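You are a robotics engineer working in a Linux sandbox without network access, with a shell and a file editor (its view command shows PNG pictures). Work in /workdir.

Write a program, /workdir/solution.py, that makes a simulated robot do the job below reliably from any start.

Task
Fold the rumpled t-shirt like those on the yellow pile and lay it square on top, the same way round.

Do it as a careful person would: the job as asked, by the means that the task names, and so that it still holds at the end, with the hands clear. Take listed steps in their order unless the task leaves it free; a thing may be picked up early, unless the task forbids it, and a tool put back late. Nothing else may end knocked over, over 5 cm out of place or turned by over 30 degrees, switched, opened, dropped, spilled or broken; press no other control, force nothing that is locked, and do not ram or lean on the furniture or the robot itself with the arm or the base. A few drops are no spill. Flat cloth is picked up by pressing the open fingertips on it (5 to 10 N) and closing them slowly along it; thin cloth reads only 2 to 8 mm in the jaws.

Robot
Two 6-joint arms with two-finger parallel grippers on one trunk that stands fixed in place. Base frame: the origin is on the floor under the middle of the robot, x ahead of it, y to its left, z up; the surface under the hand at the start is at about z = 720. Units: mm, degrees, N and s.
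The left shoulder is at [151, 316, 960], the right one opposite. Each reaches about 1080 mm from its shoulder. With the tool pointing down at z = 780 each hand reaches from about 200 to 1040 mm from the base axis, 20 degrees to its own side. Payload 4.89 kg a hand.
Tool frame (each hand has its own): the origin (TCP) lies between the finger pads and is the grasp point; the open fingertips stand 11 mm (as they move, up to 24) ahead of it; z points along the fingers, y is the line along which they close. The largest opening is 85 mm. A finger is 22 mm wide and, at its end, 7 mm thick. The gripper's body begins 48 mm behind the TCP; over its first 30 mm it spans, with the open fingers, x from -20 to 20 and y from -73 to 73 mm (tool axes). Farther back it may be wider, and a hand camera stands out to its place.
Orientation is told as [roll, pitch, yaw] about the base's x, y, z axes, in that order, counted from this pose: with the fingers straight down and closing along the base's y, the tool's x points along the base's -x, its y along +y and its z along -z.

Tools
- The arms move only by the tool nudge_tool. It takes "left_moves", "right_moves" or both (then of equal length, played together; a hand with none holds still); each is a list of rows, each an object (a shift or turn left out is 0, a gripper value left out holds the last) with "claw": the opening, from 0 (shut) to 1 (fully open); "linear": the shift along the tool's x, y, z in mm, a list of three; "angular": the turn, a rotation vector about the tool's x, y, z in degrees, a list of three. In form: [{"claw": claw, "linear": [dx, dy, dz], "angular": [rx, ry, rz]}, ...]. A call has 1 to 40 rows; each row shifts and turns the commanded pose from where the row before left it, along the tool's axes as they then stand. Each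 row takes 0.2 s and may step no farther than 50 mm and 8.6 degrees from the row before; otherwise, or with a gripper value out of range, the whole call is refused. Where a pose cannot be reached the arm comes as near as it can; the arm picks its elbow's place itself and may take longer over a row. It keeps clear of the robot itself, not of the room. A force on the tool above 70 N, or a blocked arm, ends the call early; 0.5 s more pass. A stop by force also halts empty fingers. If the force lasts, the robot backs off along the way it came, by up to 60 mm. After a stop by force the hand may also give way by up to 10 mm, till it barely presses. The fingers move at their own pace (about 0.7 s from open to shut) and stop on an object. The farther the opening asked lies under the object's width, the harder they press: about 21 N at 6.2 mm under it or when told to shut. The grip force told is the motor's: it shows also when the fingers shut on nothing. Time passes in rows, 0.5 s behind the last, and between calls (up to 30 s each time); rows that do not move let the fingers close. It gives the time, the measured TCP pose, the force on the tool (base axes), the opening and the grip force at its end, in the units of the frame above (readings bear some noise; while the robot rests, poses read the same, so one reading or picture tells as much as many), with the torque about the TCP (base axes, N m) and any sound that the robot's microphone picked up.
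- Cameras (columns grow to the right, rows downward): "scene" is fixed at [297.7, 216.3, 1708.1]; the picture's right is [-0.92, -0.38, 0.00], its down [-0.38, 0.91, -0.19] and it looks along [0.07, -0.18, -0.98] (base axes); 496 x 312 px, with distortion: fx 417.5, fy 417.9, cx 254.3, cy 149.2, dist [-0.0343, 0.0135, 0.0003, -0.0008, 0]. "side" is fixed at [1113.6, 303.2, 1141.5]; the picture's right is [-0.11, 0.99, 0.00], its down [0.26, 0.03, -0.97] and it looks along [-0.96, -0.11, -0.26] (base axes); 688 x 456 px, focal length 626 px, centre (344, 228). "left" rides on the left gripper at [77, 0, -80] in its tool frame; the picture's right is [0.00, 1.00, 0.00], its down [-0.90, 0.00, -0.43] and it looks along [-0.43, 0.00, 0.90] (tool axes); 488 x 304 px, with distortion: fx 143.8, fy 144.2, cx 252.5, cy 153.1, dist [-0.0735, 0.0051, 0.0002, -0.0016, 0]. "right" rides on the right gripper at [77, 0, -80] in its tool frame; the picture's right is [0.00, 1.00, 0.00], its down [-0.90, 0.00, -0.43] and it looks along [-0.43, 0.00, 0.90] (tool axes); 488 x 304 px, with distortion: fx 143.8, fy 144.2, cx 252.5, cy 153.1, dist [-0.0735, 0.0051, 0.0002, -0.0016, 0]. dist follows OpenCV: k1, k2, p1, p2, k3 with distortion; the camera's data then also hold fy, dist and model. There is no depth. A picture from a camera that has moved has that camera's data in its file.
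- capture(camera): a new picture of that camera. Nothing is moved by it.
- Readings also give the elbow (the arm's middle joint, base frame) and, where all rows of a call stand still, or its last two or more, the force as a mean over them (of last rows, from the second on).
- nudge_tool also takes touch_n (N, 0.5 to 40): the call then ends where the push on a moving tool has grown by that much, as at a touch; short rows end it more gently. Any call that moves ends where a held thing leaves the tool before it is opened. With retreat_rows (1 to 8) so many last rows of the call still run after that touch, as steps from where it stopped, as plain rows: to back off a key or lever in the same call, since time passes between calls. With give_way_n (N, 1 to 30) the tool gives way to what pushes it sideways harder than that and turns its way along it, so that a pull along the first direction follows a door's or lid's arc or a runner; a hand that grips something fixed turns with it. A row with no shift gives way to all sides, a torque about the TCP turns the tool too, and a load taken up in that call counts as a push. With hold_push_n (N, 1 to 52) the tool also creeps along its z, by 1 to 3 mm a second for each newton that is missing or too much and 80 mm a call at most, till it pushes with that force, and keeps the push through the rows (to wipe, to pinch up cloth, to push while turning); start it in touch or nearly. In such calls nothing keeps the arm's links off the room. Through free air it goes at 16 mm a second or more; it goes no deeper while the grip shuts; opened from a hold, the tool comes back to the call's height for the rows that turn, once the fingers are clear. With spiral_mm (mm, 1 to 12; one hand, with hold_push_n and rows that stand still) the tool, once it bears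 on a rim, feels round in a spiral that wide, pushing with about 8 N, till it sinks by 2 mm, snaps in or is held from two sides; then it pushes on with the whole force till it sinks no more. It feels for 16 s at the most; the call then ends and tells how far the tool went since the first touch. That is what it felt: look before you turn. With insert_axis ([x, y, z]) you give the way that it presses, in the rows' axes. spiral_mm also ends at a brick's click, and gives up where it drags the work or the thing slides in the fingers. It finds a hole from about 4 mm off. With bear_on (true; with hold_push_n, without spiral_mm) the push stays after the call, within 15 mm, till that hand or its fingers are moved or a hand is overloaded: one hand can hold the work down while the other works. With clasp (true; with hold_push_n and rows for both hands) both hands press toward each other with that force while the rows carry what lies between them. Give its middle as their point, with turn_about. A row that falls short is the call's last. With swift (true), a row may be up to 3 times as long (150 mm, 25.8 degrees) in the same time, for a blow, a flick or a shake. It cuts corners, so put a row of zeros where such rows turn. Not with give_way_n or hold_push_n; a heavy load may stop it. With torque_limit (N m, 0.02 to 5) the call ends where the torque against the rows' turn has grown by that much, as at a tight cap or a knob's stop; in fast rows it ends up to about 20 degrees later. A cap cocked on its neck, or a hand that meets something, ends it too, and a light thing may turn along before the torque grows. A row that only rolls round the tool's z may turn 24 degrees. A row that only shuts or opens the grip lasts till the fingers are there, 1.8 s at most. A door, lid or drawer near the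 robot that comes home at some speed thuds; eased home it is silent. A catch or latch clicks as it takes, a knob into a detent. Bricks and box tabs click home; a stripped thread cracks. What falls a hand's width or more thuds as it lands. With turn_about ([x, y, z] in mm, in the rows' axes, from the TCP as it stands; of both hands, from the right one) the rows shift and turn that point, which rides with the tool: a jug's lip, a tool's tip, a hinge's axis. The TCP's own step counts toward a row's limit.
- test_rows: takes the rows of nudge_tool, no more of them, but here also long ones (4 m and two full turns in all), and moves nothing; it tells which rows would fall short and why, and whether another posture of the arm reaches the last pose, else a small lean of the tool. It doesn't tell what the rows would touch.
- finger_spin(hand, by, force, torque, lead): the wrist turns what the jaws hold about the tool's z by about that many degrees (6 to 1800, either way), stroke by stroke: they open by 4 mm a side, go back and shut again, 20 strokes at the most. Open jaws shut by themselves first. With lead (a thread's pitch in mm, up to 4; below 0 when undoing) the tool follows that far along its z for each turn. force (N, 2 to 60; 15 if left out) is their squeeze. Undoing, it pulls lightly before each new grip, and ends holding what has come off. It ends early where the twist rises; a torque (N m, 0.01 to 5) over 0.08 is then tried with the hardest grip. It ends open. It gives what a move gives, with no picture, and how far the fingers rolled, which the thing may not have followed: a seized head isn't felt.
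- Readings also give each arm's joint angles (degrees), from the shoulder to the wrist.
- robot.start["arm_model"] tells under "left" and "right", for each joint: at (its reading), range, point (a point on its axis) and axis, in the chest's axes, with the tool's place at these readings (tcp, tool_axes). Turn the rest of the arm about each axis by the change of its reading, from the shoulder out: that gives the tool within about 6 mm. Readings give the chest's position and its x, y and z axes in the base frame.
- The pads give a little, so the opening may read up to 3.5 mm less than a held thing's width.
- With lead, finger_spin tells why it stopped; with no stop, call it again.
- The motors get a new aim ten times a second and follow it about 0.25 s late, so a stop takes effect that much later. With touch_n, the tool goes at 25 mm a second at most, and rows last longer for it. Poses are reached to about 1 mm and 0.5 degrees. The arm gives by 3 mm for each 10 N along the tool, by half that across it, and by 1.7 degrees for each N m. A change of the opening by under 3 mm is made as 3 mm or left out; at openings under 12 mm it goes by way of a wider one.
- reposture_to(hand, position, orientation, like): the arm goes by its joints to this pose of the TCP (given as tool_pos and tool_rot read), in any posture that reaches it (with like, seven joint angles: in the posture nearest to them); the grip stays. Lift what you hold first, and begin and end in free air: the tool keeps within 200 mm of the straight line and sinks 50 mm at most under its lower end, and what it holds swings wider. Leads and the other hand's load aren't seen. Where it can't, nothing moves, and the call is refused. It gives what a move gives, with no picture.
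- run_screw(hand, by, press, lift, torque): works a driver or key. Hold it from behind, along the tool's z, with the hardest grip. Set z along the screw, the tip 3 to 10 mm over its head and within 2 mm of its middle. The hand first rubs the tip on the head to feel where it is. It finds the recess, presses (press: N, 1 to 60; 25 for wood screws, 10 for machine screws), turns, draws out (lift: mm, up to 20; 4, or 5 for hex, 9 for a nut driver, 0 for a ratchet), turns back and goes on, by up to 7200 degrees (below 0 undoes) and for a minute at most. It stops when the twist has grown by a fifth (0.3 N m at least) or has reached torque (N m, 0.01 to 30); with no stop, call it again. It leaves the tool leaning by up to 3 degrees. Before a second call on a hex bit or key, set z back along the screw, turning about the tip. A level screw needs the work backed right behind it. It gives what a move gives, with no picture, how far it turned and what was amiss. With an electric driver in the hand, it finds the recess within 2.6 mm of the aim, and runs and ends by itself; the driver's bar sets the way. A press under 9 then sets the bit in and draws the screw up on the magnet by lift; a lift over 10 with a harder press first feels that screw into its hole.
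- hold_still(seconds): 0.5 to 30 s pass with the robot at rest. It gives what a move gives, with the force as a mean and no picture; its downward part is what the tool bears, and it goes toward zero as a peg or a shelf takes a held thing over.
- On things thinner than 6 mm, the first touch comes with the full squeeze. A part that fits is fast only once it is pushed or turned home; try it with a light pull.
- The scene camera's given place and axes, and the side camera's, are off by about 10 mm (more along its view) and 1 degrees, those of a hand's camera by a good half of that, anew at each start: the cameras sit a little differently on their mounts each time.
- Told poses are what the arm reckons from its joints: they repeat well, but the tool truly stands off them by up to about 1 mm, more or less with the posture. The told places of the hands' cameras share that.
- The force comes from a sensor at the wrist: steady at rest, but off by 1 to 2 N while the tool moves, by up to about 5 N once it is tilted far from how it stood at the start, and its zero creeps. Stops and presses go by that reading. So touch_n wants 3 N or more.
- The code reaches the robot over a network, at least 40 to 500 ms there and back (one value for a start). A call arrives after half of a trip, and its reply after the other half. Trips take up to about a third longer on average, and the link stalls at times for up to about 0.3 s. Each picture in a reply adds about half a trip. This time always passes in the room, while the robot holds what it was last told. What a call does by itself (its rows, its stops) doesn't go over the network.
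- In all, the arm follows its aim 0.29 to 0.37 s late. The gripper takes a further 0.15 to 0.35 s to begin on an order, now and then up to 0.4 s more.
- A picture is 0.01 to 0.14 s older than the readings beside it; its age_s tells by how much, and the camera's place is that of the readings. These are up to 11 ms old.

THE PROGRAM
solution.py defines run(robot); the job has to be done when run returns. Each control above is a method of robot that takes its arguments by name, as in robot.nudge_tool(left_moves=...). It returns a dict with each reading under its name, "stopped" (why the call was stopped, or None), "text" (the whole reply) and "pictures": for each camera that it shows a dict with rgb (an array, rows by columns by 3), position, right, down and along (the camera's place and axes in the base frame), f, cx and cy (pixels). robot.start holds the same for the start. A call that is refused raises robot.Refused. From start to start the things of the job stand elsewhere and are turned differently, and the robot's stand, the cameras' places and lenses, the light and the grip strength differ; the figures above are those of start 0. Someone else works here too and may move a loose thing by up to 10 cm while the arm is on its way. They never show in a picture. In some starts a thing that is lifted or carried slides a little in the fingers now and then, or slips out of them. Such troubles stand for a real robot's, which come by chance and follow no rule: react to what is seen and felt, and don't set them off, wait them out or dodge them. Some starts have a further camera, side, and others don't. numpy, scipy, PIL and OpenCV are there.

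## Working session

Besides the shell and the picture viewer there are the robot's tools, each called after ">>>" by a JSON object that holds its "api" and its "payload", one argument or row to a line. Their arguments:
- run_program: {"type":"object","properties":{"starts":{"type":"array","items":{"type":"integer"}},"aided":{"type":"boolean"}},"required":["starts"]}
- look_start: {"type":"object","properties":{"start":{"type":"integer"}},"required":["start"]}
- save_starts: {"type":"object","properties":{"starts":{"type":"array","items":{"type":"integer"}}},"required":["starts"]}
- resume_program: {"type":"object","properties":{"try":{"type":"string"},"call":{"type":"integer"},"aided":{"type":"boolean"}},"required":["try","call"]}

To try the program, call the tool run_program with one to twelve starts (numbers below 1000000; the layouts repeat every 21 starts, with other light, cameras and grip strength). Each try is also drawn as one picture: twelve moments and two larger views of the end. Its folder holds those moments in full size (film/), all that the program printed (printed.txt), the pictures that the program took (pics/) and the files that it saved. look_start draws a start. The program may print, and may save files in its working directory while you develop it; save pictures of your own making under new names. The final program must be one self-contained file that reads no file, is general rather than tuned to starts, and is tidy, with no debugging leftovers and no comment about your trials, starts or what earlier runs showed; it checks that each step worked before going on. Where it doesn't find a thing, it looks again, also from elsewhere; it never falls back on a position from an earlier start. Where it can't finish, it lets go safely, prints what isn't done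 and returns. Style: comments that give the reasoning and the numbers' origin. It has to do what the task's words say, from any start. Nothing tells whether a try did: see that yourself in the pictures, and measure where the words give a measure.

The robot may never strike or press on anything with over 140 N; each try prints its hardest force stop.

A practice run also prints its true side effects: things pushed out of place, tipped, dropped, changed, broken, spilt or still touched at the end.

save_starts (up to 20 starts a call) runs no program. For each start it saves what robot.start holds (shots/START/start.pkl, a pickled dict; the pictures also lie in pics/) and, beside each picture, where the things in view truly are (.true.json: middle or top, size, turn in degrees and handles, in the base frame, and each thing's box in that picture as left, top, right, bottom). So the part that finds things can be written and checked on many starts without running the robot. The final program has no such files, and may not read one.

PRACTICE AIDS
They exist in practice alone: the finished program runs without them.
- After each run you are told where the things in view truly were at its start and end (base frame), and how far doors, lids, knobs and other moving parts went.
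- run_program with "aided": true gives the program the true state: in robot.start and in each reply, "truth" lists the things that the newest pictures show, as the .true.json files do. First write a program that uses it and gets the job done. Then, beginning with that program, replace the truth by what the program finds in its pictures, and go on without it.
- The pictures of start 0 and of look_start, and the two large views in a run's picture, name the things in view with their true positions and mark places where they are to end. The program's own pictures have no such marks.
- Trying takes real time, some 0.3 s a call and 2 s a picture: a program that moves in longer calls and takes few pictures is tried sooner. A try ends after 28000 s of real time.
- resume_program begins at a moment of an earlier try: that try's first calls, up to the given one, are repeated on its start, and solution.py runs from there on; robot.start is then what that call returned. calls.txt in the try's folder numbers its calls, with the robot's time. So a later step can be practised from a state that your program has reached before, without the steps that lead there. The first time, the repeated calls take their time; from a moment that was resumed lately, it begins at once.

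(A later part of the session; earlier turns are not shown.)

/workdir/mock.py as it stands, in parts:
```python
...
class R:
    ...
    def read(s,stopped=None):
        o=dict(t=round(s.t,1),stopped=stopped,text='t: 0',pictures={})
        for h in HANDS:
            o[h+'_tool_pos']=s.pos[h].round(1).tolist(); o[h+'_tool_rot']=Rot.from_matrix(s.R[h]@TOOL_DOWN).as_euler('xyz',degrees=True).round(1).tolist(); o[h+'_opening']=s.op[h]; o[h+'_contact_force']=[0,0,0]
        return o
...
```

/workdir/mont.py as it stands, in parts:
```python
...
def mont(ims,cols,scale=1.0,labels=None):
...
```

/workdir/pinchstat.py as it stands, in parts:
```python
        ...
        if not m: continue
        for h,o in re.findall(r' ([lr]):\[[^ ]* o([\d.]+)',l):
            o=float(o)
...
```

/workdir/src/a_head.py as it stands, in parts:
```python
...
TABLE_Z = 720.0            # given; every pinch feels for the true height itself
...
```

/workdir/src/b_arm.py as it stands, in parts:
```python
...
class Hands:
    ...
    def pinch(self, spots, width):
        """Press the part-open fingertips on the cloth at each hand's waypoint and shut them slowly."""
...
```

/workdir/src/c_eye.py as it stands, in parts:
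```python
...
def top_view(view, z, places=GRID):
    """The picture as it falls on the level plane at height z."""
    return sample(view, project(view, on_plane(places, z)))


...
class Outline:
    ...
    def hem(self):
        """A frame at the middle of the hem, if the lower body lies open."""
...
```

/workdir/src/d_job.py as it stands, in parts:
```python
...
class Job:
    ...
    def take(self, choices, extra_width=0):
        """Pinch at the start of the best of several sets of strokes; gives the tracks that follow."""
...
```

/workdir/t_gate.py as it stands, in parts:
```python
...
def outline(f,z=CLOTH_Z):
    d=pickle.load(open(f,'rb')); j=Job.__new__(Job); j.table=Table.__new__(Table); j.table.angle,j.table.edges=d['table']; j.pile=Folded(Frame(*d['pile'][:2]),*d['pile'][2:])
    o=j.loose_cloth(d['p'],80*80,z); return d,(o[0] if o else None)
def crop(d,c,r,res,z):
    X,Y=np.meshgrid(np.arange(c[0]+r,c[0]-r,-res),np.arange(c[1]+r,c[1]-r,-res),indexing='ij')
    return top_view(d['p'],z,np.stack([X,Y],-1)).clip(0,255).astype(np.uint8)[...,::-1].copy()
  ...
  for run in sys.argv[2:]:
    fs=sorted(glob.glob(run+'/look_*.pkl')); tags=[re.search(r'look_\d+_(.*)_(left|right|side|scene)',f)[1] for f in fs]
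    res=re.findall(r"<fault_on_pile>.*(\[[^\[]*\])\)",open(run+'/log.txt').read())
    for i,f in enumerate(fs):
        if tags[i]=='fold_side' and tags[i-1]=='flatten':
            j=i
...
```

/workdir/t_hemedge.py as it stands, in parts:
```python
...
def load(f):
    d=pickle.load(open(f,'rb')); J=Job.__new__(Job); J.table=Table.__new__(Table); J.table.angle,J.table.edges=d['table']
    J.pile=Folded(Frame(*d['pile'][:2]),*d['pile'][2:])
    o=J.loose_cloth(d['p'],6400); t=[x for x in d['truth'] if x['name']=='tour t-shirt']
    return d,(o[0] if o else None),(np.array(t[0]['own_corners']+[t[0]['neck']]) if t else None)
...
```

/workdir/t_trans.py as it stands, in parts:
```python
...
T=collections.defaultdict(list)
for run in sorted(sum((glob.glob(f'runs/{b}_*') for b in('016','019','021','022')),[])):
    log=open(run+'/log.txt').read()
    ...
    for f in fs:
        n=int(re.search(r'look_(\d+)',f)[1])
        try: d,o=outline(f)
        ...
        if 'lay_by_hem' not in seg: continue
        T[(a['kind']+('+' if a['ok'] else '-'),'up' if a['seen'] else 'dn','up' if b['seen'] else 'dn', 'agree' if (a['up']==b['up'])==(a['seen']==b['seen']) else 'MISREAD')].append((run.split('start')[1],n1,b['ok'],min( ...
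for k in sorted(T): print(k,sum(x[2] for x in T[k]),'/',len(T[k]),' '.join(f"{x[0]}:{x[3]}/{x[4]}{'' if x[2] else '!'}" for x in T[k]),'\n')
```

View /workdir/tmp/a.png

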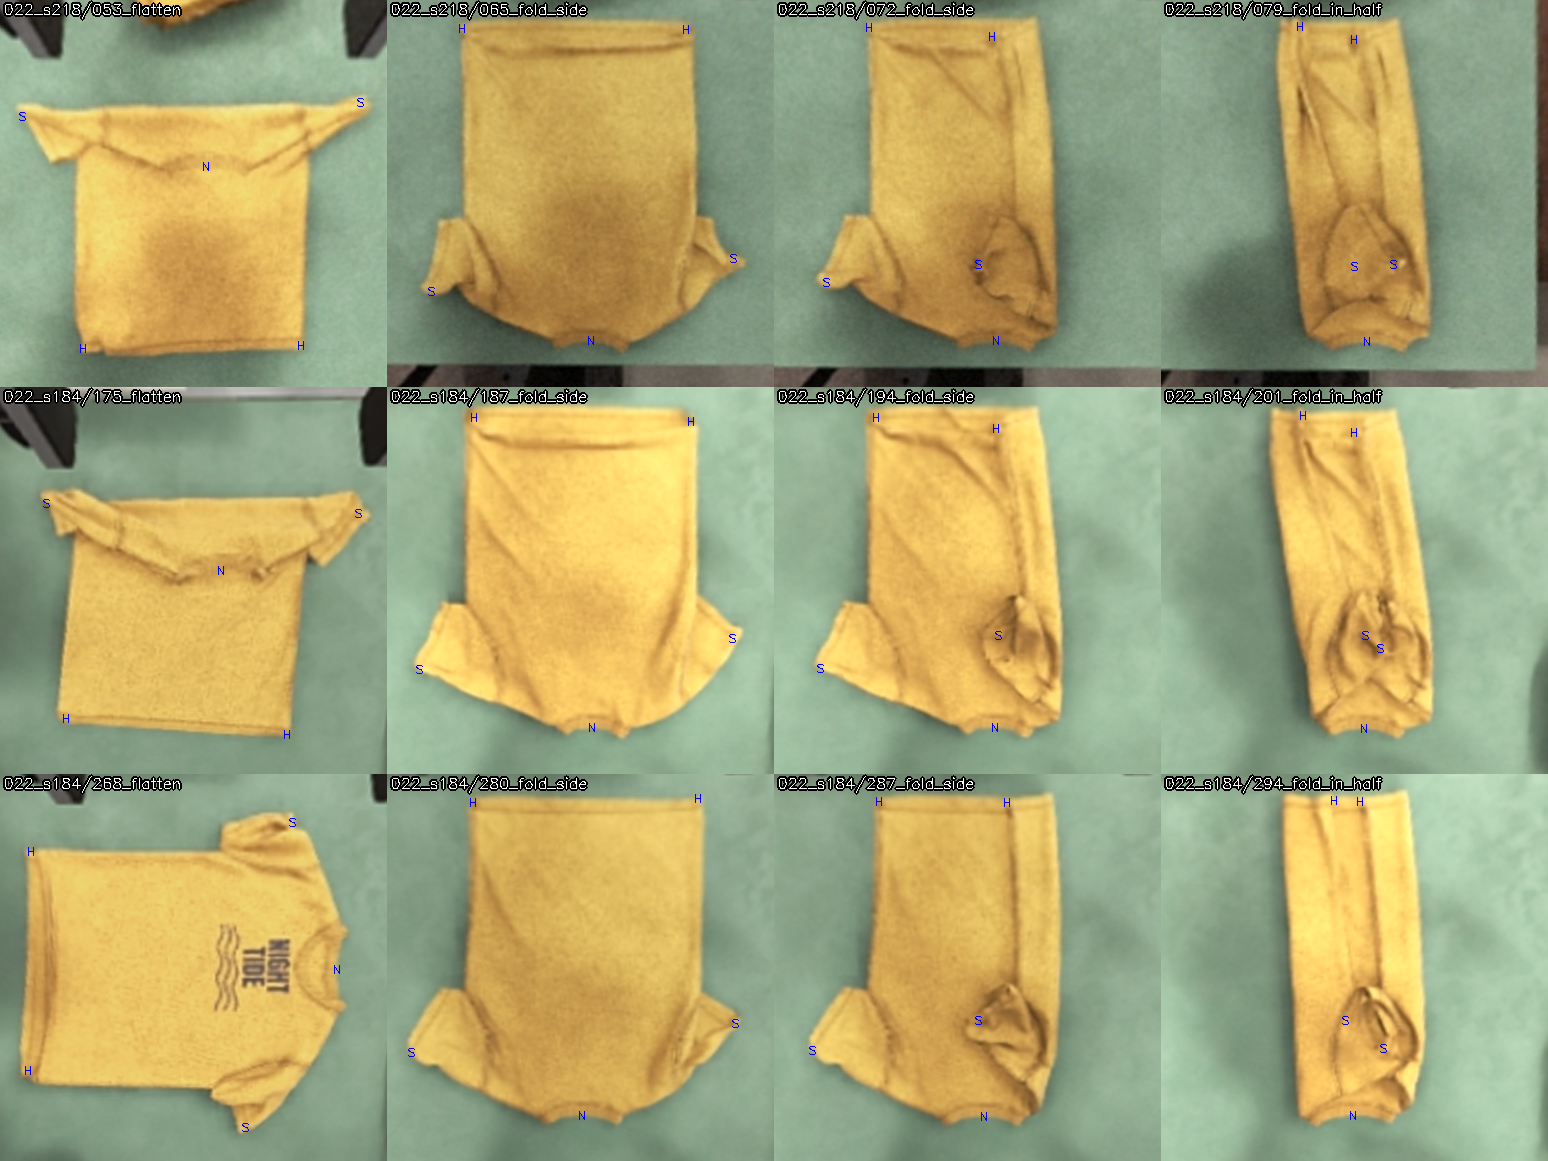

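```bash
cd /workdir; cat t_splay.py; echo ------; cat t_hemedge.py | head -40; echo -----; for r in runs/01[69]_* runs/02[12]_*; do awk -v r=$r '/LOOK.*fold_in_half/{f=1} f&&/fold.take.pinch/{match($0,/l:.* o[0-9.]+ F.* r:.* o[0-9.]+/); n=split($0,a," "); s=""; for(i=1;i<=n;i++) if(a[i]~/^o[0-9]/) s=s" "a[i]; printf "%s %s%s ",r,$1,s} f&&/fold_in_half.fold.move/{n=split($0,a," "); s=""; for(i=1;i<=n;i++) if(a[i]~/^o[0-9]/) s=s" "a[i]; print "->" s; f=0}' $r/log.txt; done
```

```text
import pickle,numpy as np
exec(''.join(open('/workdir/src/'+f).read() for f in('a_head.py','b_arm.py')))
PILES={0:(370,-327,14),1:(470,-341,-1),13:(501,-318,-25),14:(528,-330,-23),19:(441,-379,8),2:(483,-317,8),3:(448,-402,18),5:(525,-384,-31),7:(457,-363,-31),9:(498,-394,-18),6:(464,-297,-1),10:(417,-288,0),11:(486,-316,3),12:(441,-314,-3),15:(473,-328,-16),18:(414,-307,-13),20:(562,-372,9)}
st=pickle.load(open('shots/0/start.pkl','rb')); A={h:Arm(st,h) for h in HANDS}
names='shoulder upper fore w1 w2 hand jaws cam'.split()
def gap(w):
    (a,m1),(b,m2)=(A[h].links(w[h]) for h in HANDS)
    g=segment_gaps(a,b)-Arm.RADII[:,None]-Arm.RADII[None]; i,j=np.unravel_index(g.argmin(),g.shape)
    return round(g.min()),names[i],names[j],round(min(m1,m2))
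print(gap(dict(left=Way(vec(288,-263,894),-76),right=Way(vec(326,-420,894),104))))
print(gap(dict(left=Way(vec(317,-365,790),-72),right=Way(vec(359,-510,790),108))))
print(gap(dict(left=Way(vec(683,370,1192),5),right=Way(vec(386,341,1192),3))))
for l,(x,y,th) in PILES.items():
    f=Frame((x,y),th); out=[]
    for u,z in ((145,1030),(0,940),(-115,800)):
        for sl,sr in((0,0),(12,12),(20,20),(25,0),(0,25)):
            w={h:Way(at_height(f.point(u,SIDE[h]*76),z),th-90*SIDE[h],lean_to(-SIDE[h]*f.v,s)) for h,s in zip(HANDS,(sl,sr))}
            g=gap(w); out.append(f'{g[0]}'+(f'({g[1]}-{g[2]},{g[3]})' if (sl,sr)==(0,0) else ''))
        out.append('|')
    print(l,(x,y,th),*out)
print()
import itertools
for l in (0,3,19,10,18):
    x,y,th=PILES[l]; f=Frame((x,y),th); res=[]
    for lv,lu,rv,ru in itertools.product((0,15,30),(-15,0,15,30),(0,15,30),(-15,0,15,30)):
        ms=[]
        for u,z in ((-100,800),(-120,860),(-60,880)):
            w={h:Way(at_height(f.point(u,SIDE[h]*78),z),th-90*SIDE[h],lean_to(-SIDE[h]*f.v,a)+lean_to(-f.u,b)) for h,a,b in (('left',lv,lu),('right',rv,ru))}
            g=gap(w); ms.append((min(g[0],g[3]),g))
        res.append((min(ms)[0],(lv,lu,rv,ru),min(ms)[1]))
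    res.sort(key=lambda r:-(min(r[0],50)-0.3*np.abs(r[1]).sum()))
    print(l,res[:5]); print('    ',[r for r in res if r[1] in((15,0,15,0),(30,0,0,0),(30,0,15,0),(15,15,15,0))])
    w=Way(at_height(f.point(-100,-78),800),th+90); print('  auto',A['right'].orientation(w)[:,2].round(2))
------
import sys,glob,pickle,re
exec(''.join(open('src/'+f).read() for f in('a_head.py','b_arm.py','c_eye.py','d_job.py')))
from mont import mont
def load(f):
    d=pickle.load(open(f,'rb')); J=Job.__new__(Job); J.table=Table.__new__(Table); J.table.angle,J.table.edges=d['table']
    J.pile=Folded(Frame(*d['pile'][:2]),*d['pile'][2:])
    o=J.loose_cloth(d['p'],6400); t=[x for x in d['truth'] if x['name']=='tour t-shirt']
    return d,(o[0] if o else None),(np.array(t[0]['own_corners']+[t[0]['neck']]) if t else None)
def draw(d,o,K,marks,res=2.4):
    c=(o.hull.min(0)+o.hull.max(0))/2; r=(215,315)
    X,Y=np.meshgrid(np.arange(c[0]+r[0],c[0]-r[0],-res),np.arange(c[1]+r[1],c[1]-r[1],-res),indexing='ij')
    im=top_view(d['p'],722,np.stack([X,Y],-1)).clip(0,255).astype(np.uint8)[...,::-1].copy()
    px=lambda q:(int((Y[0,0]-q[1])/res),int((X[0,0]-q[0])/res))
    for q,n in zip(K,'HHSSN'): cv2.putText(im,n,(px(q)[0]-4,px(q)[1]+4),0,0.35,(255,0,0),1)
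    for pts,col in marks:
        for q in pts or []: cv2.circle(im,px(q),5,col,1)
    return im
if __name__=='__main__':
    ims=[];labs=[]
    for f in pickle.load(open('tmp/set.pkl','rb')):
        d,o,K=load(f)
        if o is None or K is None or o.hem(): continue
        sl=o.sleeves(); he=o.hem_corners()
        ims.append(draw(d,o,K,[(sl and list(sl),(0,0,255)),(he,(255,255,255))])); labs.append(re.sub(r'runs/0|start|look_|_flatten.*','',f))
    print(len(ims))
    for k in range(0,len(ims),48): cv2.imwrite(f'tmp/he{k//48}.png',mont(ims[k:k+48],6,1,labs[k:k+48]))
    # errors
    for f in pickle.load(open('tmp/set.pkl','rb')):
        d,o,K=load(f)
        if o is None or K is None or o.hem(): continue
        sl=o.sleeves(); he=o.hem_corners(); e=lambda P,Q:[int(np.linalg.norm(Q[:,:2]-q,axis=1).min()) for q in P]
        if he or not sl or max(e(sl,K[2:4]))>45: print(re.sub(r'runs/0|start|look_|_flatten.*','',f).ljust(11),'hem',he and e(he,K[:2]),'nearest S',he and e(he,K[2:4]),'| sl',sl and e(sl,K[2:4]))
-----
runs/016_start104 #184 o4.4 o3.2 -> o4.0 o3.6
runs/016_start84 #81 o7.2 o7.6 -> o2.9 o7.6
runs/016_start85 #90 o3.3 o2.4 -> o3.3 o2.4
runs/016_start86 #81 o4.7 o6.1 -> o3.2 o3.2
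runs/016_start89 #114 o3.6 o8.1 -> o3.6 o2.9
runs/016_start91 #137 o7.6 o7.2 -> o2.9 o3.2
runs/016_start93 #116 o2.4 o7.1 -> o2.4 o3.2
runs/016_start97 #212 o7.2 o3.2 -> o3.6 o3.2
runs/016_start98 #101 o8.0 o5.6 -> o8.0 o3.6
runs/019_start105 #81 o2.8 o2.4 -> o2.8 o2.4
runs/019_start108 #120 o6.8 o6.5 -> o3.4 o3.0
runs/019_start110 #132 o7.1 o2.4 -> o3.6 o2.4
runs/019_start117 #81 o8.0 o2.4 -> o3.6 o2.4
runs/019_start121 #84 o2.5 o5.8 -> o2.9 o4.7
runs/019_start122 #92 o2.3 o6.4 -> o2.3 o6.8
runs/019_start124 #127 o5.7 o6.1 -> o3.4 o3.0
runs/019_start125 #121 o2.8 o2.8 -> o2.8 o2.8
runs/021_start106 #95 o8.5 o8.5 -> o8.1 o3.2
runs/021_start106 #252 o8.1 o3.9 -> o3.7 o3.9
runs/021_start107 #104 o7.7 o3.2 -> o2.9 o3.2
runs/021_start109 #104 o6.4 o7.2 -> o4.1 o3.5
runs/021_start109 #222 o6.7 o5.2 -> o3.2 o2.3
runs/021_start111 #90 o6.5 o5.2 -> o2.3 o3.1
runs/021_start111 #214 o7.3 o8.1 -> o3.1 o8.3
runs/021_start112 #92 o8.1 o4.3 -> o4.9 o4.1
runs/021_start113 #243 o4.0 o4.8 -> o3.6 o4.4
runs/021_start115 #92 o2.1 o2.1 -> o2.1 o2.1
runs/021_start115 #167 o3.1 o8.0 -> o3.1 o2.3
runs/021_start118 #194 o5.6 o6.4 runs/021_start118 #260 o3.2 o3.2 runs/021_start118 #267 o4.0 o5.2 runs/021_start118 #274 o6.4 o4.4 -> o6.0 o4.8
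runs/021_start134 #154 o2.0 o2.3 -> o2.0 o2.3
runs/021_start151 #176 o5.7 o4.2 -> o3.4 o4.2
runs/021_start151 #283 o2.3 o6.5 -> o2.3 o2.3
runs/022_start168 #82 o5.6 o6.0 -> o2.3 o6.0
runs/022_start171 #92 o6.0 o6.0 -> o5.3 o6.0
runs/022_start171 #190 o7.6 o5.3 -> o7.1 o5.3
runs/022_start172 #308 o6.1 o2.6 -> o3.5 o2.6
runs/022_start173 #123 o4.8 o4.4 -> o4.8 o2.4
runs/022_start176 #128 o2.9 o2.6 -> o2.6 o2.6
runs/022_start177 #230 o2.4 o2.1 runs/022_start177 #237 o2.1 o2.4 runs/022_start177 #244 o6.3 o7.2 -> o3.6 o2.4
runs/022_start182 #104 o0.0 o5.2 runs/022_start182 #110 o2.0 o6.0 -> o2.0 o3.2
runs/022_start184 #204 o2.5 o2.2 -> o2.5 o2.2
runs/022_start184 #297 o6.8 o3.2 -> o2.9 o3.6
runs/022_start193 #96 o5.2 o6.7 -> o5.2 o6.7
runs/022_start197 #124 o6.0 o2.5 -> o3.5 o2.5
runs/022_start218 #82 o2.4 o2.4 -> o2.4 o2.4
```

```bash
cd /workdir; cat > t_hem2.py <<'E'
from t_gate import *
ims=[];labs=[]
def fcrop(d,fr,u0,u1,v,res,z):
    U,V=np.meshgrid(np.arange(u0,u1,res),np.arange(-v,v,res),indexing='ij')
    return top_view(d['p'],z,fr.origin+U[...,None]*fr.u+V[...,None]*fr.v).clip(0,255).astype(np.uint8)[...,::-1].copy()
for run in sys.argv[2:]:
    fs=sorted(glob.glob(run+'/look_*.pkl')); tags=[re.search(r'look_\d+_(.*)_(left|right|side|scene)',f)[1] for f in fs]
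    log=open(run+'/log.txt').read()
    for i,f in enumerate(fs):
        if tags[i]=='fold_side' and tags[i-1]=='flatten':
            j=i
            while j<len(fs) and tags[j]!='flatten': j+=1
            seq=list(zip(tags[i:j],fs[i:j])); st=[g for t,g in seq if t=='stack']; fh=[g for t,g in seq if t=='fold_in_half']
            if not st: continue
            d,o=outline(fs[i]); hem=o.hem()
            if not hem: continue
            a=fcrop(d,hem,-15,125,190,1.25,722)
            d1,o1=outline(fh[-1]); b=fcrop(d1,hem,-15,125,190,1.25,725)
            d2,o2=outline(st[-1],TABLE_Z+14); c=cv2.resize(crop(d2,o2.middle,150,1.2,745),(224,224))
            n=int(re.search(r'look_(\d+)',fh[-1])[1]); seg=log[log.index(f'#{n} LOOK'):]
            op=re.findall(r' o([\d.]+)',re.search(r'fold.take.pinch.*',seg)[0])
            ims.append(np.hstack([np.vstack([a,b]),c])); labs.append(run[5:].replace('start','s')+' '+' '.join(op))
for k in range(0,len(ims),21): cv2.imwrite(sys.argv[1].replace('.png',f'{k//21}.png'),mont(ims[k:k+21],3,1,labs[k:k+21]))
print(len(ims))
E
python3 t_hem2.py tmp/h.png runs/01[69]_* runs/02[12]_*
```

```text
45
```

View /workdir/tmp/h0.png

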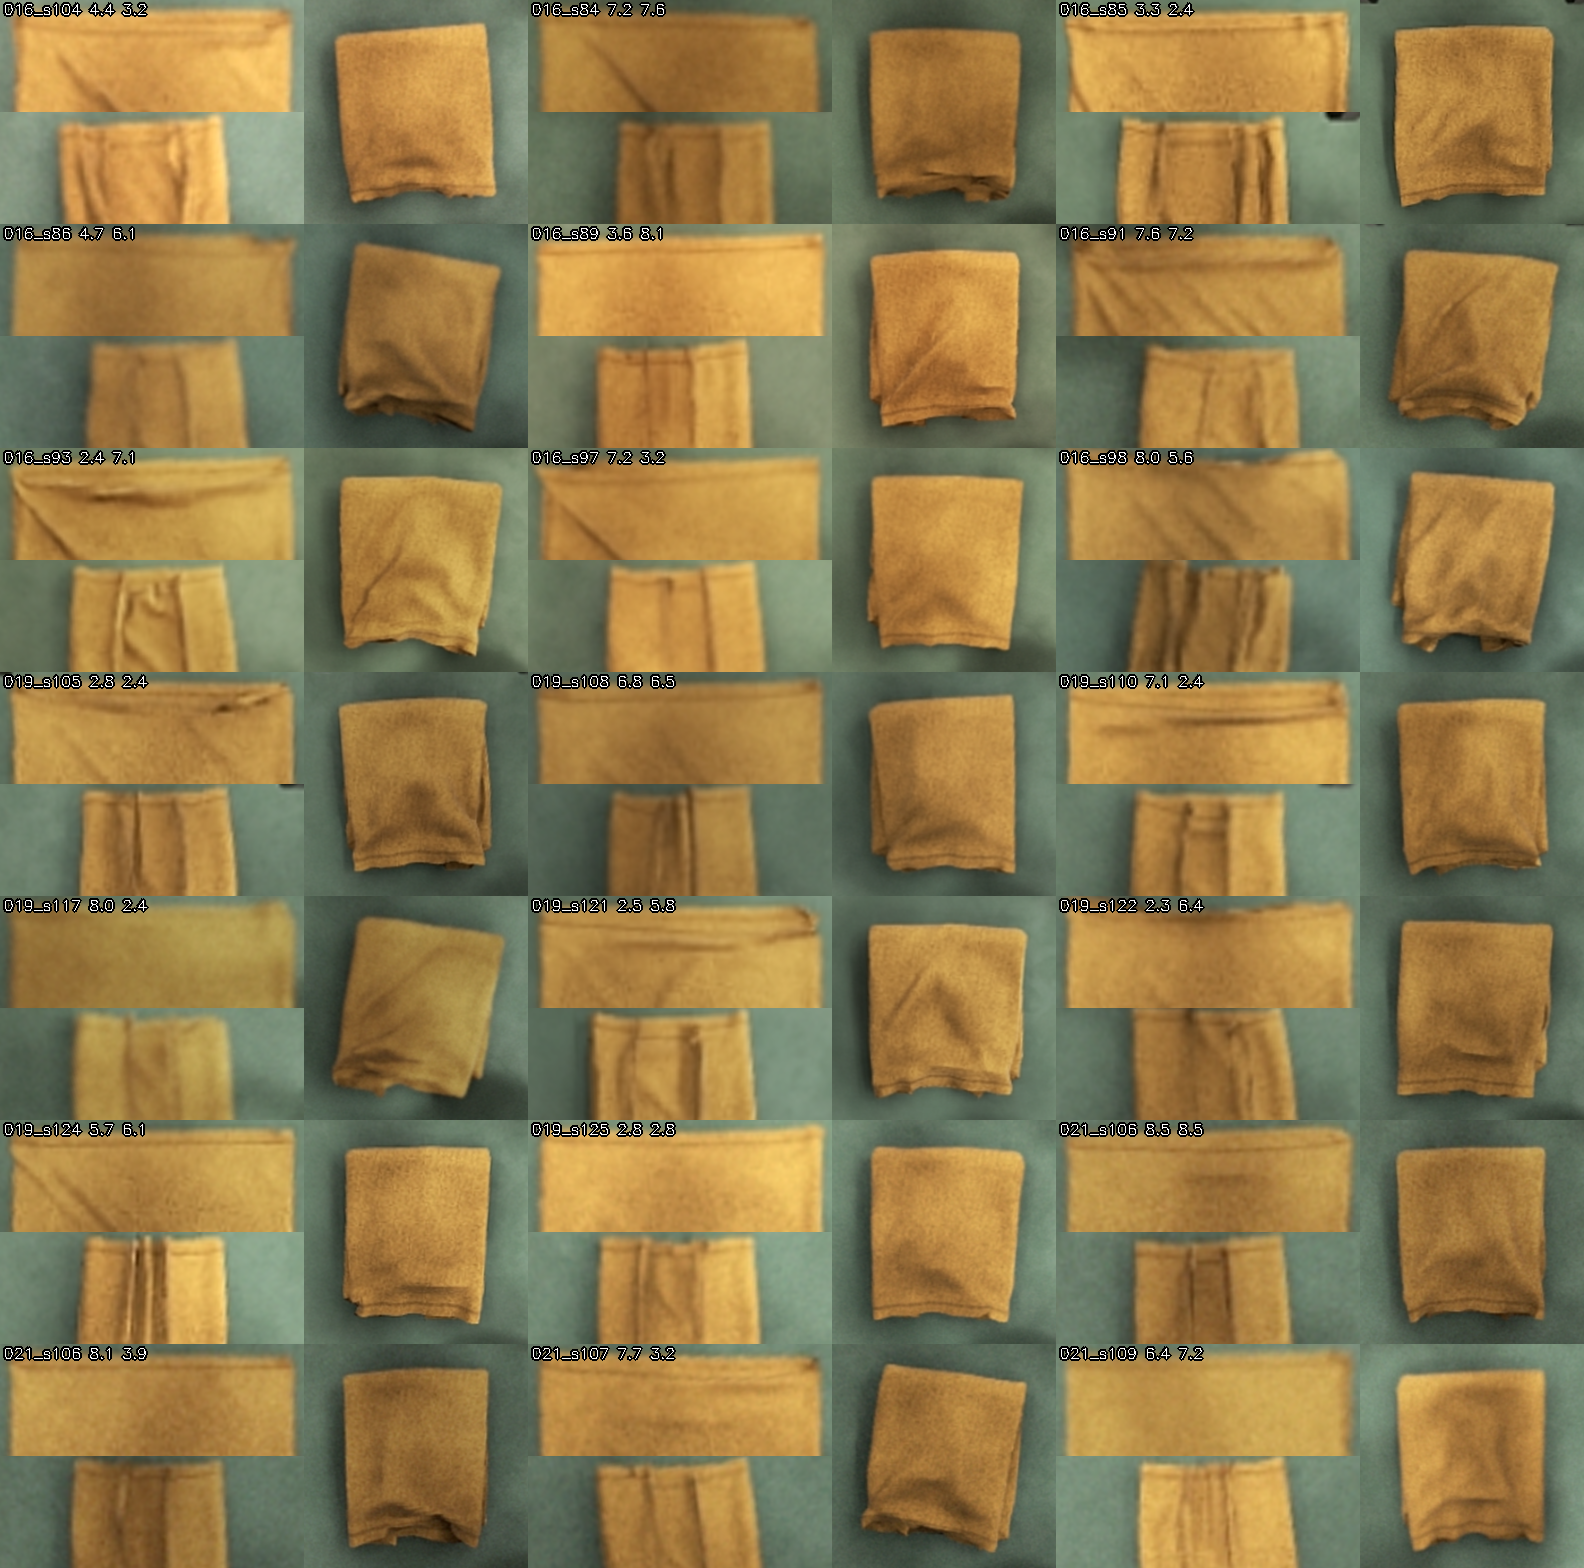

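View /workdir/tmp/h1.png

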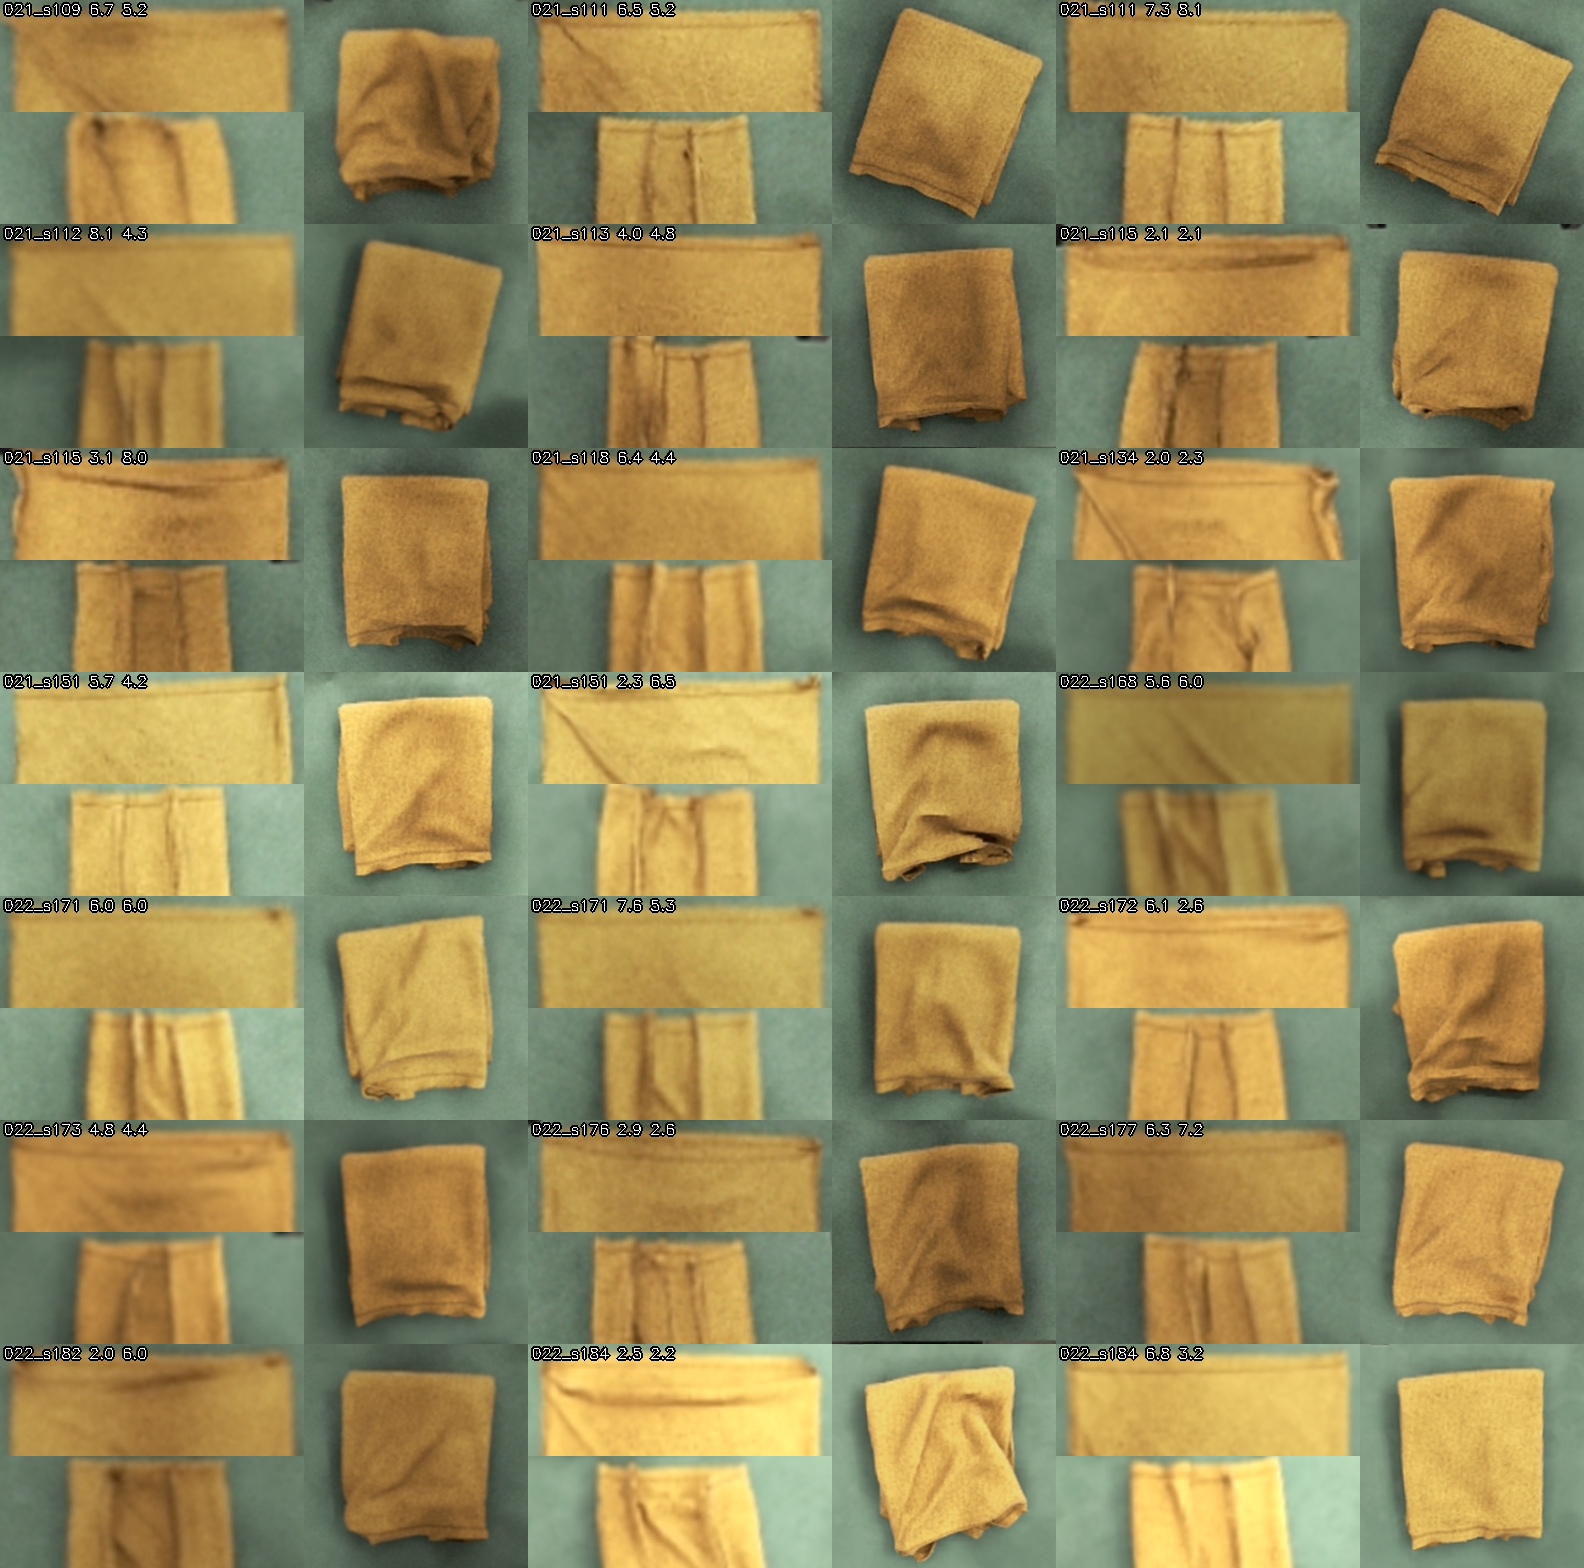

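```bash
cd /workdir; sed -e "s/T\[(a\['kind'\]+('+' if a\['ok'\] else '-'),'up' if a\['seen'\] else 'dn','up' if b\['seen'\] else 'dn', 'agree' if (a\['up'\]==b\['up'\])==(a\['seen'\]==b\['seen'\]) else 'MISREAD')\]/T[(a['kind']+('+' if a['ok'] else '-'),'over' if a['up']!=b['up'] else 'same',int(round(a['ang']\/90))%4*90,int(round(b['ang']\/90))%4*90)]/" t_trans.py > t_trans2.py; sed -i "s/('016','019','021','022')/('009','010','011','012','013','014','015','016','017','018','019','020','021','022')/" t_trans2.py; python3 t_trans2.py; ls runs | cut -c1-3 | uniq -c | tr '\n' ' '
```

```text
('A+', 'over', 90, 180) 3 / 4 109:244/172 113:216/170 134:223/162! 193:219/169 

('A+', 'over', 270, 180) 25 / 25 63:225/172 73:263/178 76:238/174 80:254/178 81:215/171 84:255/176 87:208/169 89:260/181 97:250/175 98:246/171 105:235/174 108:245/175 117:199/168 122:244/172 124:261/177 106:251/178 111:216/167 112:256/179 115:217/170 118:261/179 168:215/171 171:247/173 171:246/173 182:214/167 184:228/170 

('A+', 'same', 180, 90) 1 / 1 113:208/165 

('A+', 'same', 180, 180) 4 / 4 69:216/171 87:209/167 87:205/164 87:202/165 

('A+', 'same', 180, 270) 3 / 3 75:212/165 87:218/170 115:226/175 

('A+', 'same', 270, 180) 1 / 1 125:213/173 

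('A-', 'over', 90, 180) 1 / 2 130:172/132! 151:207/166 

('A-', 'over', 270, 180) 1 / 1 66:259/171 

('A-', 'same', 90, 180) 0 / 1 184:191/158! 

('A-', 'same', 180, 90) 2 / 5 109:248/172 130:174/129! 134:209/164 151:200/162! 214:168/150! 

('A-', 'same', 180, 180) 2 / 16 100:198/162! 100:201/160! 100:205/157! 100:195/154! 100:198/155! 85:225/170 111:197/164 130:171/137! 130:174/140! 130:176/138! 130:175/137! 130:176/138! 130:174/137! 130:174/132! 130:176/129! 130:176/127! 

('A-', 'same', 180, 270) 1 / 1 182:215/166 

('S-', 'over', 0, 90) 1 / 1 193:230/167 

('S-', 'over', 0, 180) 22 / 39 69:210/163! 74:236/172 75:230/168 79:240/163! 100:188/160! 104:213/166 85:201/159! 86:256/172 87:229/169 91:223/168 93:252/176 110:242/174 121:212/166 106:213/166 107:236/171 109:212/156! 109:205/153! 115:214/165 118:235/172 151:240/167 172:183/161! 172:181/166! 172:179/167! 172:173/161! 172:201/168 173:174/160! 173:194/164! 173:209/167 176:223/173 177:191/161! 177:218/167 177:210/164 182:210/162! 184:194/157! 184:239/171 197:239/170 214:206/154! 214:198/162! 218:234/169 

('S-', 'over', 0, 270) 24 / 25 63:235/169 66:245/160! 73:239/167 76:252/170 78:231/167 80:247/170 81:217/164 84:217/172 89:253/174 97:236/168 98:246/169 105:232/171 108:253/173 117:223/170 122:236/168 124:252/173 125:229/168 106:211/170 111:247/168 112:227/173 118:242/169 168:241/171 171:210/169 171:252/172 184:233/169 

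      1 002       1 004       3 005      12 006      12 007      12 008      12 009       1 010       1 011       1 012       1 013       1 014       2 015      12 016       2 017       2 018      12 019       2 020      12 021      12 022 
```

```bash
cd /workdir; cat >> t_trans2.py <<'E'
E
sed -e "s/.append((run.split('start')\[1\],n1,b\['ok'\],min(b\['reach'\]),b\['area'\]))/.append((run.split('start')[1],n1,b['ok'],min(b['reach']),b['area'],a['reach'],a['area'],b['reach'],run,n0))/" -e '$d' t_trans2.py > t_trans3.py; cat >> t_trans3.py <<'E'
ims=[];labs=[]
for k in sorted(T):
    if k[0]!='S-': continue
    print(k)
    for x in sorted(T[k],key=lambda x:-sum(x[5])): print('   ',x[0],x[5],x[6],'->',x[7],x[4],'' if x[2] else '!')
pickle.dump(dict(T),open('tmp/T.pkl','wb'))
E
python3 t_trans3.py
```

```text
('S-', 'over', 0, 90)
    193 (278, 242) 119 -> (231, 230) 167 
('S-', 'over', 0, 180)
    93 (275, 273) 139 -> (252, 262) 176 
    69 (276, 263) 137 -> (227, 210) 163 !
    109 (266, 273) 138 -> (212, 205) 153 !
    118 (267, 272) 135 -> (266, 235) 172 
    177 (261, 278) 130 -> (237, 210) 164 
    91 (269, 268) 135 -> (223, 267) 168 
    74 (263, 273) 129 -> (247, 236) 172 
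    115 (272, 263) 136 -> (214, 244) 165 
    110 (268, 265) 124 -> (242, 267) 174 
    173 (272, 261) 128 -> (251, 174) 160 !
    79 (275, 256) 126 -> (241, 240) 163 !
    151 (273, 258) 131 -> (240, 248) 167 
    106 (272, 258) 122 -> (240, 213) 166 
    197 (253, 272) 132 -> (239, 246) 170 
    75 (267, 256) 133 -> (230, 247) 168 
    86 (276, 247) 130 -> (256, 259) 172 
    214 (245, 278) 129 -> (198, 223) 162 !
    100 (262, 259) 128 -> (251, 188) 160 !
    107 (258, 263) 136 -> (243, 236) 171 
    176 (258, 259) 138 -> (258, 223) 173 
    218 (252, 263) 132 -> (241, 234) 169 
    121 (260, 250) 133 -> (212, 225) 166 
    184 (257, 253) 142 -> (211, 194) 157 !
    172 (264, 239) 140 -> (229, 183) 161 !
    177 (226, 260) 145 -> (237, 218) 167 
    184 (221, 262) 128 -> (241, 239) 171 
    85 (233, 249) 132 -> (201, 234) 159 !
    214 (240, 240) 142 -> (206, 237) 154 !
    109 (249, 229) 141 -> (212, 222) 156 !
    104 (213, 261) 133 -> (240, 213) 166 
    173 (209, 260) 138 -> (222, 209) 167 
    87 (221, 245) 138 -> (229, 254) 169 
    172 (207, 258) 137 -> (256, 179) 167 !
    172 (197, 261) 144 -> (242, 201) 168 
    173 (198, 252) 149 -> (247, 194) 164 !
    177 (187, 250) 133 -> (226, 191) 161 !
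    182 (193, 243) 130 -> (223, 210) 162 !
    172 (175, 260) 138 -> (246, 181) 166 !
    172 (173, 252) 139 -> (250, 173) 161 !
('S-', 'over', 0, 270)
    125 (280, 264) 127 -> (229, 256) 168 
    108 (263, 280) 132 -> (253, 260) 173 
    81 (285, 256) 137 -> (217, 256) 164 
    89 (271, 269) 133 -> (253, 259) 174 
    111 (278, 262) 130 -> (247, 271) 168 
    122 (259, 276) 126 -> (236, 245) 168 
    112 (272, 263) 130 -> (227, 267) 173 
    171 (259, 276) 127 -> (253, 252) 172 
    80 (275, 259) 128 -> (247, 252) 170 
    124 (267, 266) 133 -> (252, 257) 173 
    118 (268, 265) 129 -> (242, 247) 169 
    97 (265, 266) 128 -> (261, 236) 168 
    78 (272, 257) 133 -> (231, 240) 167 
    66 (266, 258) 123 -> (245, 246) 160 !
    73 (269, 255) 131 -> (239, 252) 167 
    76 (267, 256) 136 -> (252, 264) 170 
    84 (272, 249) 127 -> (217, 269) 172 
    106 (252, 267) 125 -> (211, 266) 170 
    105 (275, 242) 124 -> (232, 268) 171 
    171 (250, 267) 124 -> (210, 263) 169 
    117 (248, 268) 120 -> (223, 258) 170 
    168 (274, 241) 124 -> (241, 261) 171 
    63 (277, 236) 124 -> (235, 237) 169 
    184 (265, 248) 127 -> (240, 233) 169 
    98 (247, 247) 126 -> (246, 265) 169 
```

```bash
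cd /workdir; cat > t_x.py <<'E'
from t_gate import *
T=pickle.load(open('tmp/T.pkl','rb'))
ims=[];labs=[]
sel=[x for x in T[('S-','over',0,180)] if min(x[5])>=244 and not x[2]]+[x for x in T[('S-','over',0,180)] if min(x[5])>=244 and x[2]][:5]+T[('S-','over',0,270)][-6:]
for x in sel:
    row=[]
    for n in (x[9],x[1]):
        d,o=outline(glob.glob(f'{x[8]}/look_{n:03d}_*')[0]); row.append(crop(d,(o.hull.min(0)+o.hull.max(0))/2,290,2.25,722))
    ims.append(np.hstack(row)); labs.append(x[0]+('' if x[2] else '!'))
cv2.imwrite('tmp/a.png',mont(ims,3,1,labs))
E
python3 t_x.py; grep -n -A12 "^#53 LOOK" runs/022_start218/log.txt | cut -c1-220;  grep -n -A14 "^#258 LOOK" runs/022_start184/log.txt | cut -c1-220
```

```text
74:#53 LOOK right flatten [[397,91,727],[402,-236,722],[766,-325,725],[746,182,728],[670,-93,728]] 0.73 746.0
75-  <hem> ('[393,-70]', np.float64(-0.0), 'spread', False, 'up', np.True_, 'ink', np.float64(0.0), 'area', 132472.0)
76-  <open> ['ends', 'sleeves'] 132472 True False
77-  <place> ('[798,-60]', 0)
78-  <assign> (208, {'right': ('[413,-223,724]', 91, '[798,-238,724]'), 'left': ('[407,79,724]', -89, '[798,118,724]')})
79-  <assign> (208, {'right': ('[413,-223,724]', 91, '[798,-238,724]'), 'left': ('[407,79,724]', -89, '[798,118,724]')})
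80-#54 pinch.travel.move[12] t=157.2 w=1068  l:[406,78,848][0,0,-89] o28.4 F[1,0,-1] r:[413,-222,848][0,0,91] o28.4 F[0,0,0]
81-#55 take.pinch.move[3] t=158.6 w=1073  l:[406,78,748][0,0,-89] o28.4 F[0,0,-1] r:[413,-224,747][0,0,91] o28.4 F[0,0,0]
82-#56 relay.take.pinch[6] t=166.7 w=1149  l:[408,79,746][0,0,-89] o2.4 F[2,1,7] r:[414,-224,746][0,0,91] o3.6 F[2,1,7]
83-#57 lay_by_hem.relay.move[13] t=170.1 w=1180  l:[295,89,1222][-1,0,-90] o2.0 F[1,0,-1] r:[296,-209,1223][0,0,90] o3.6 F[0,0,-1]
84-#58 relay.tauten.move[1] t=172.4 w=1196 stopped in row 1 (right hand): the force on the tool changed l:[293,116,1225][0,0,-90] o2.0 F[1,-3,-1] r:[292,-236,1224][0,0,90] o3.6 F[0,3,-1]
85-#59 relay.tauten.move[1] t=173.4 w=1202  l:[293,110,1225][0,0,-90] o2.0 F[1,0,-1] r:[292,-230,1224][0,0,90] o3.6 F[0,1,-1]
86-  <tauten> 352
384:#258 LOOK right flatten [[391,-180,732],[387,160,726],[722,241,729],[755,-249,741],[649,-33,726]] 0.73 748.0
385-  <hem> ('[391,-11]', np.float64(-0.7), 'spread', False, 'up', np.False_, 'ink', np.float64(0.0), 'area', 127352.0)
386-  <open> ['ends', 'sleeves'] 127352 True False
387-  <place> ('[540,218]', 90)
388-  <assign> (41, {'right': ('[407,-169,724]', -90, '[718,218,724]'), 'left': ('[405,145,724]', -90, '[362,217,724]')})
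389-  <assign> (41, {'right': ('[407,-169,724]', -90, '[718,218,724]'), 'left': ('[405,145,724]', -90, '[362,217,724]')})
390-#259 pinch.travel.move[12] t=740.8 w=5305  l:[405,144,849][0,0,-90] o28.1 F[0,0,0] r:[407,-168,849][0,0,-90] o27.7 F[1,0,0]
391-#260 take.pinch.move[3] t=742.2 w=5310  l:[405,145,748][0,0,-89] o28.1 F[0,0,0] r:[406,-169,748][0,0,-90] o27.7 F[1,0,0]
392-#261 relay.take.pinch[6] t=745.8 w=5337  l:[406,145,746][0,0,-89] o3.6 F[1,0,8] r:[406,-169,747][0,0,-90] o2.9 F[2,0,9]
393-#262 lay_by_hem.relay.move[20] t=750.6 w=5374  l:[398,-276,1214][-35,30,-10] o3.6 F[-1,0,0] r:[697,-288,1220][0,0,0] o2.9 F[0,1,0]
394-#263 relay.tauten.move[1] t=752.3 w=5386 stopped in row 1 (left hand): the force on the tool changed  l:[382,-276,1216][-35,30,-10] o3.6 F[2,1,-1] r:[712,-288,1222][0,0,0] o2.9 F[-1,1,0]
395-#264 relay.tauten.move[1] t=753.3 w=5391  l:[387,-276,1216][-35,30,-10] o3.6 F[0,0,-1] r:[706,-287,1222][0,0,0] o2.9 F[-1,0,0]
396-  <tauten> 342
397-#265 relay.lay.move[16] t=758.3 w=5426  l:[374,217,750][0,0,0] o3.2 F[0,0,2] r:[706,218,752][0,0,0] o2.9 F[0,0,3]
398-#266 release.let_go.move[6] t=760.7 w=5441  l:[375,247,820][0,0,0] o24.5 F[0,0,0] r:[705,246,818][3,-3,0] o24.1 F[1,0,0]
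```

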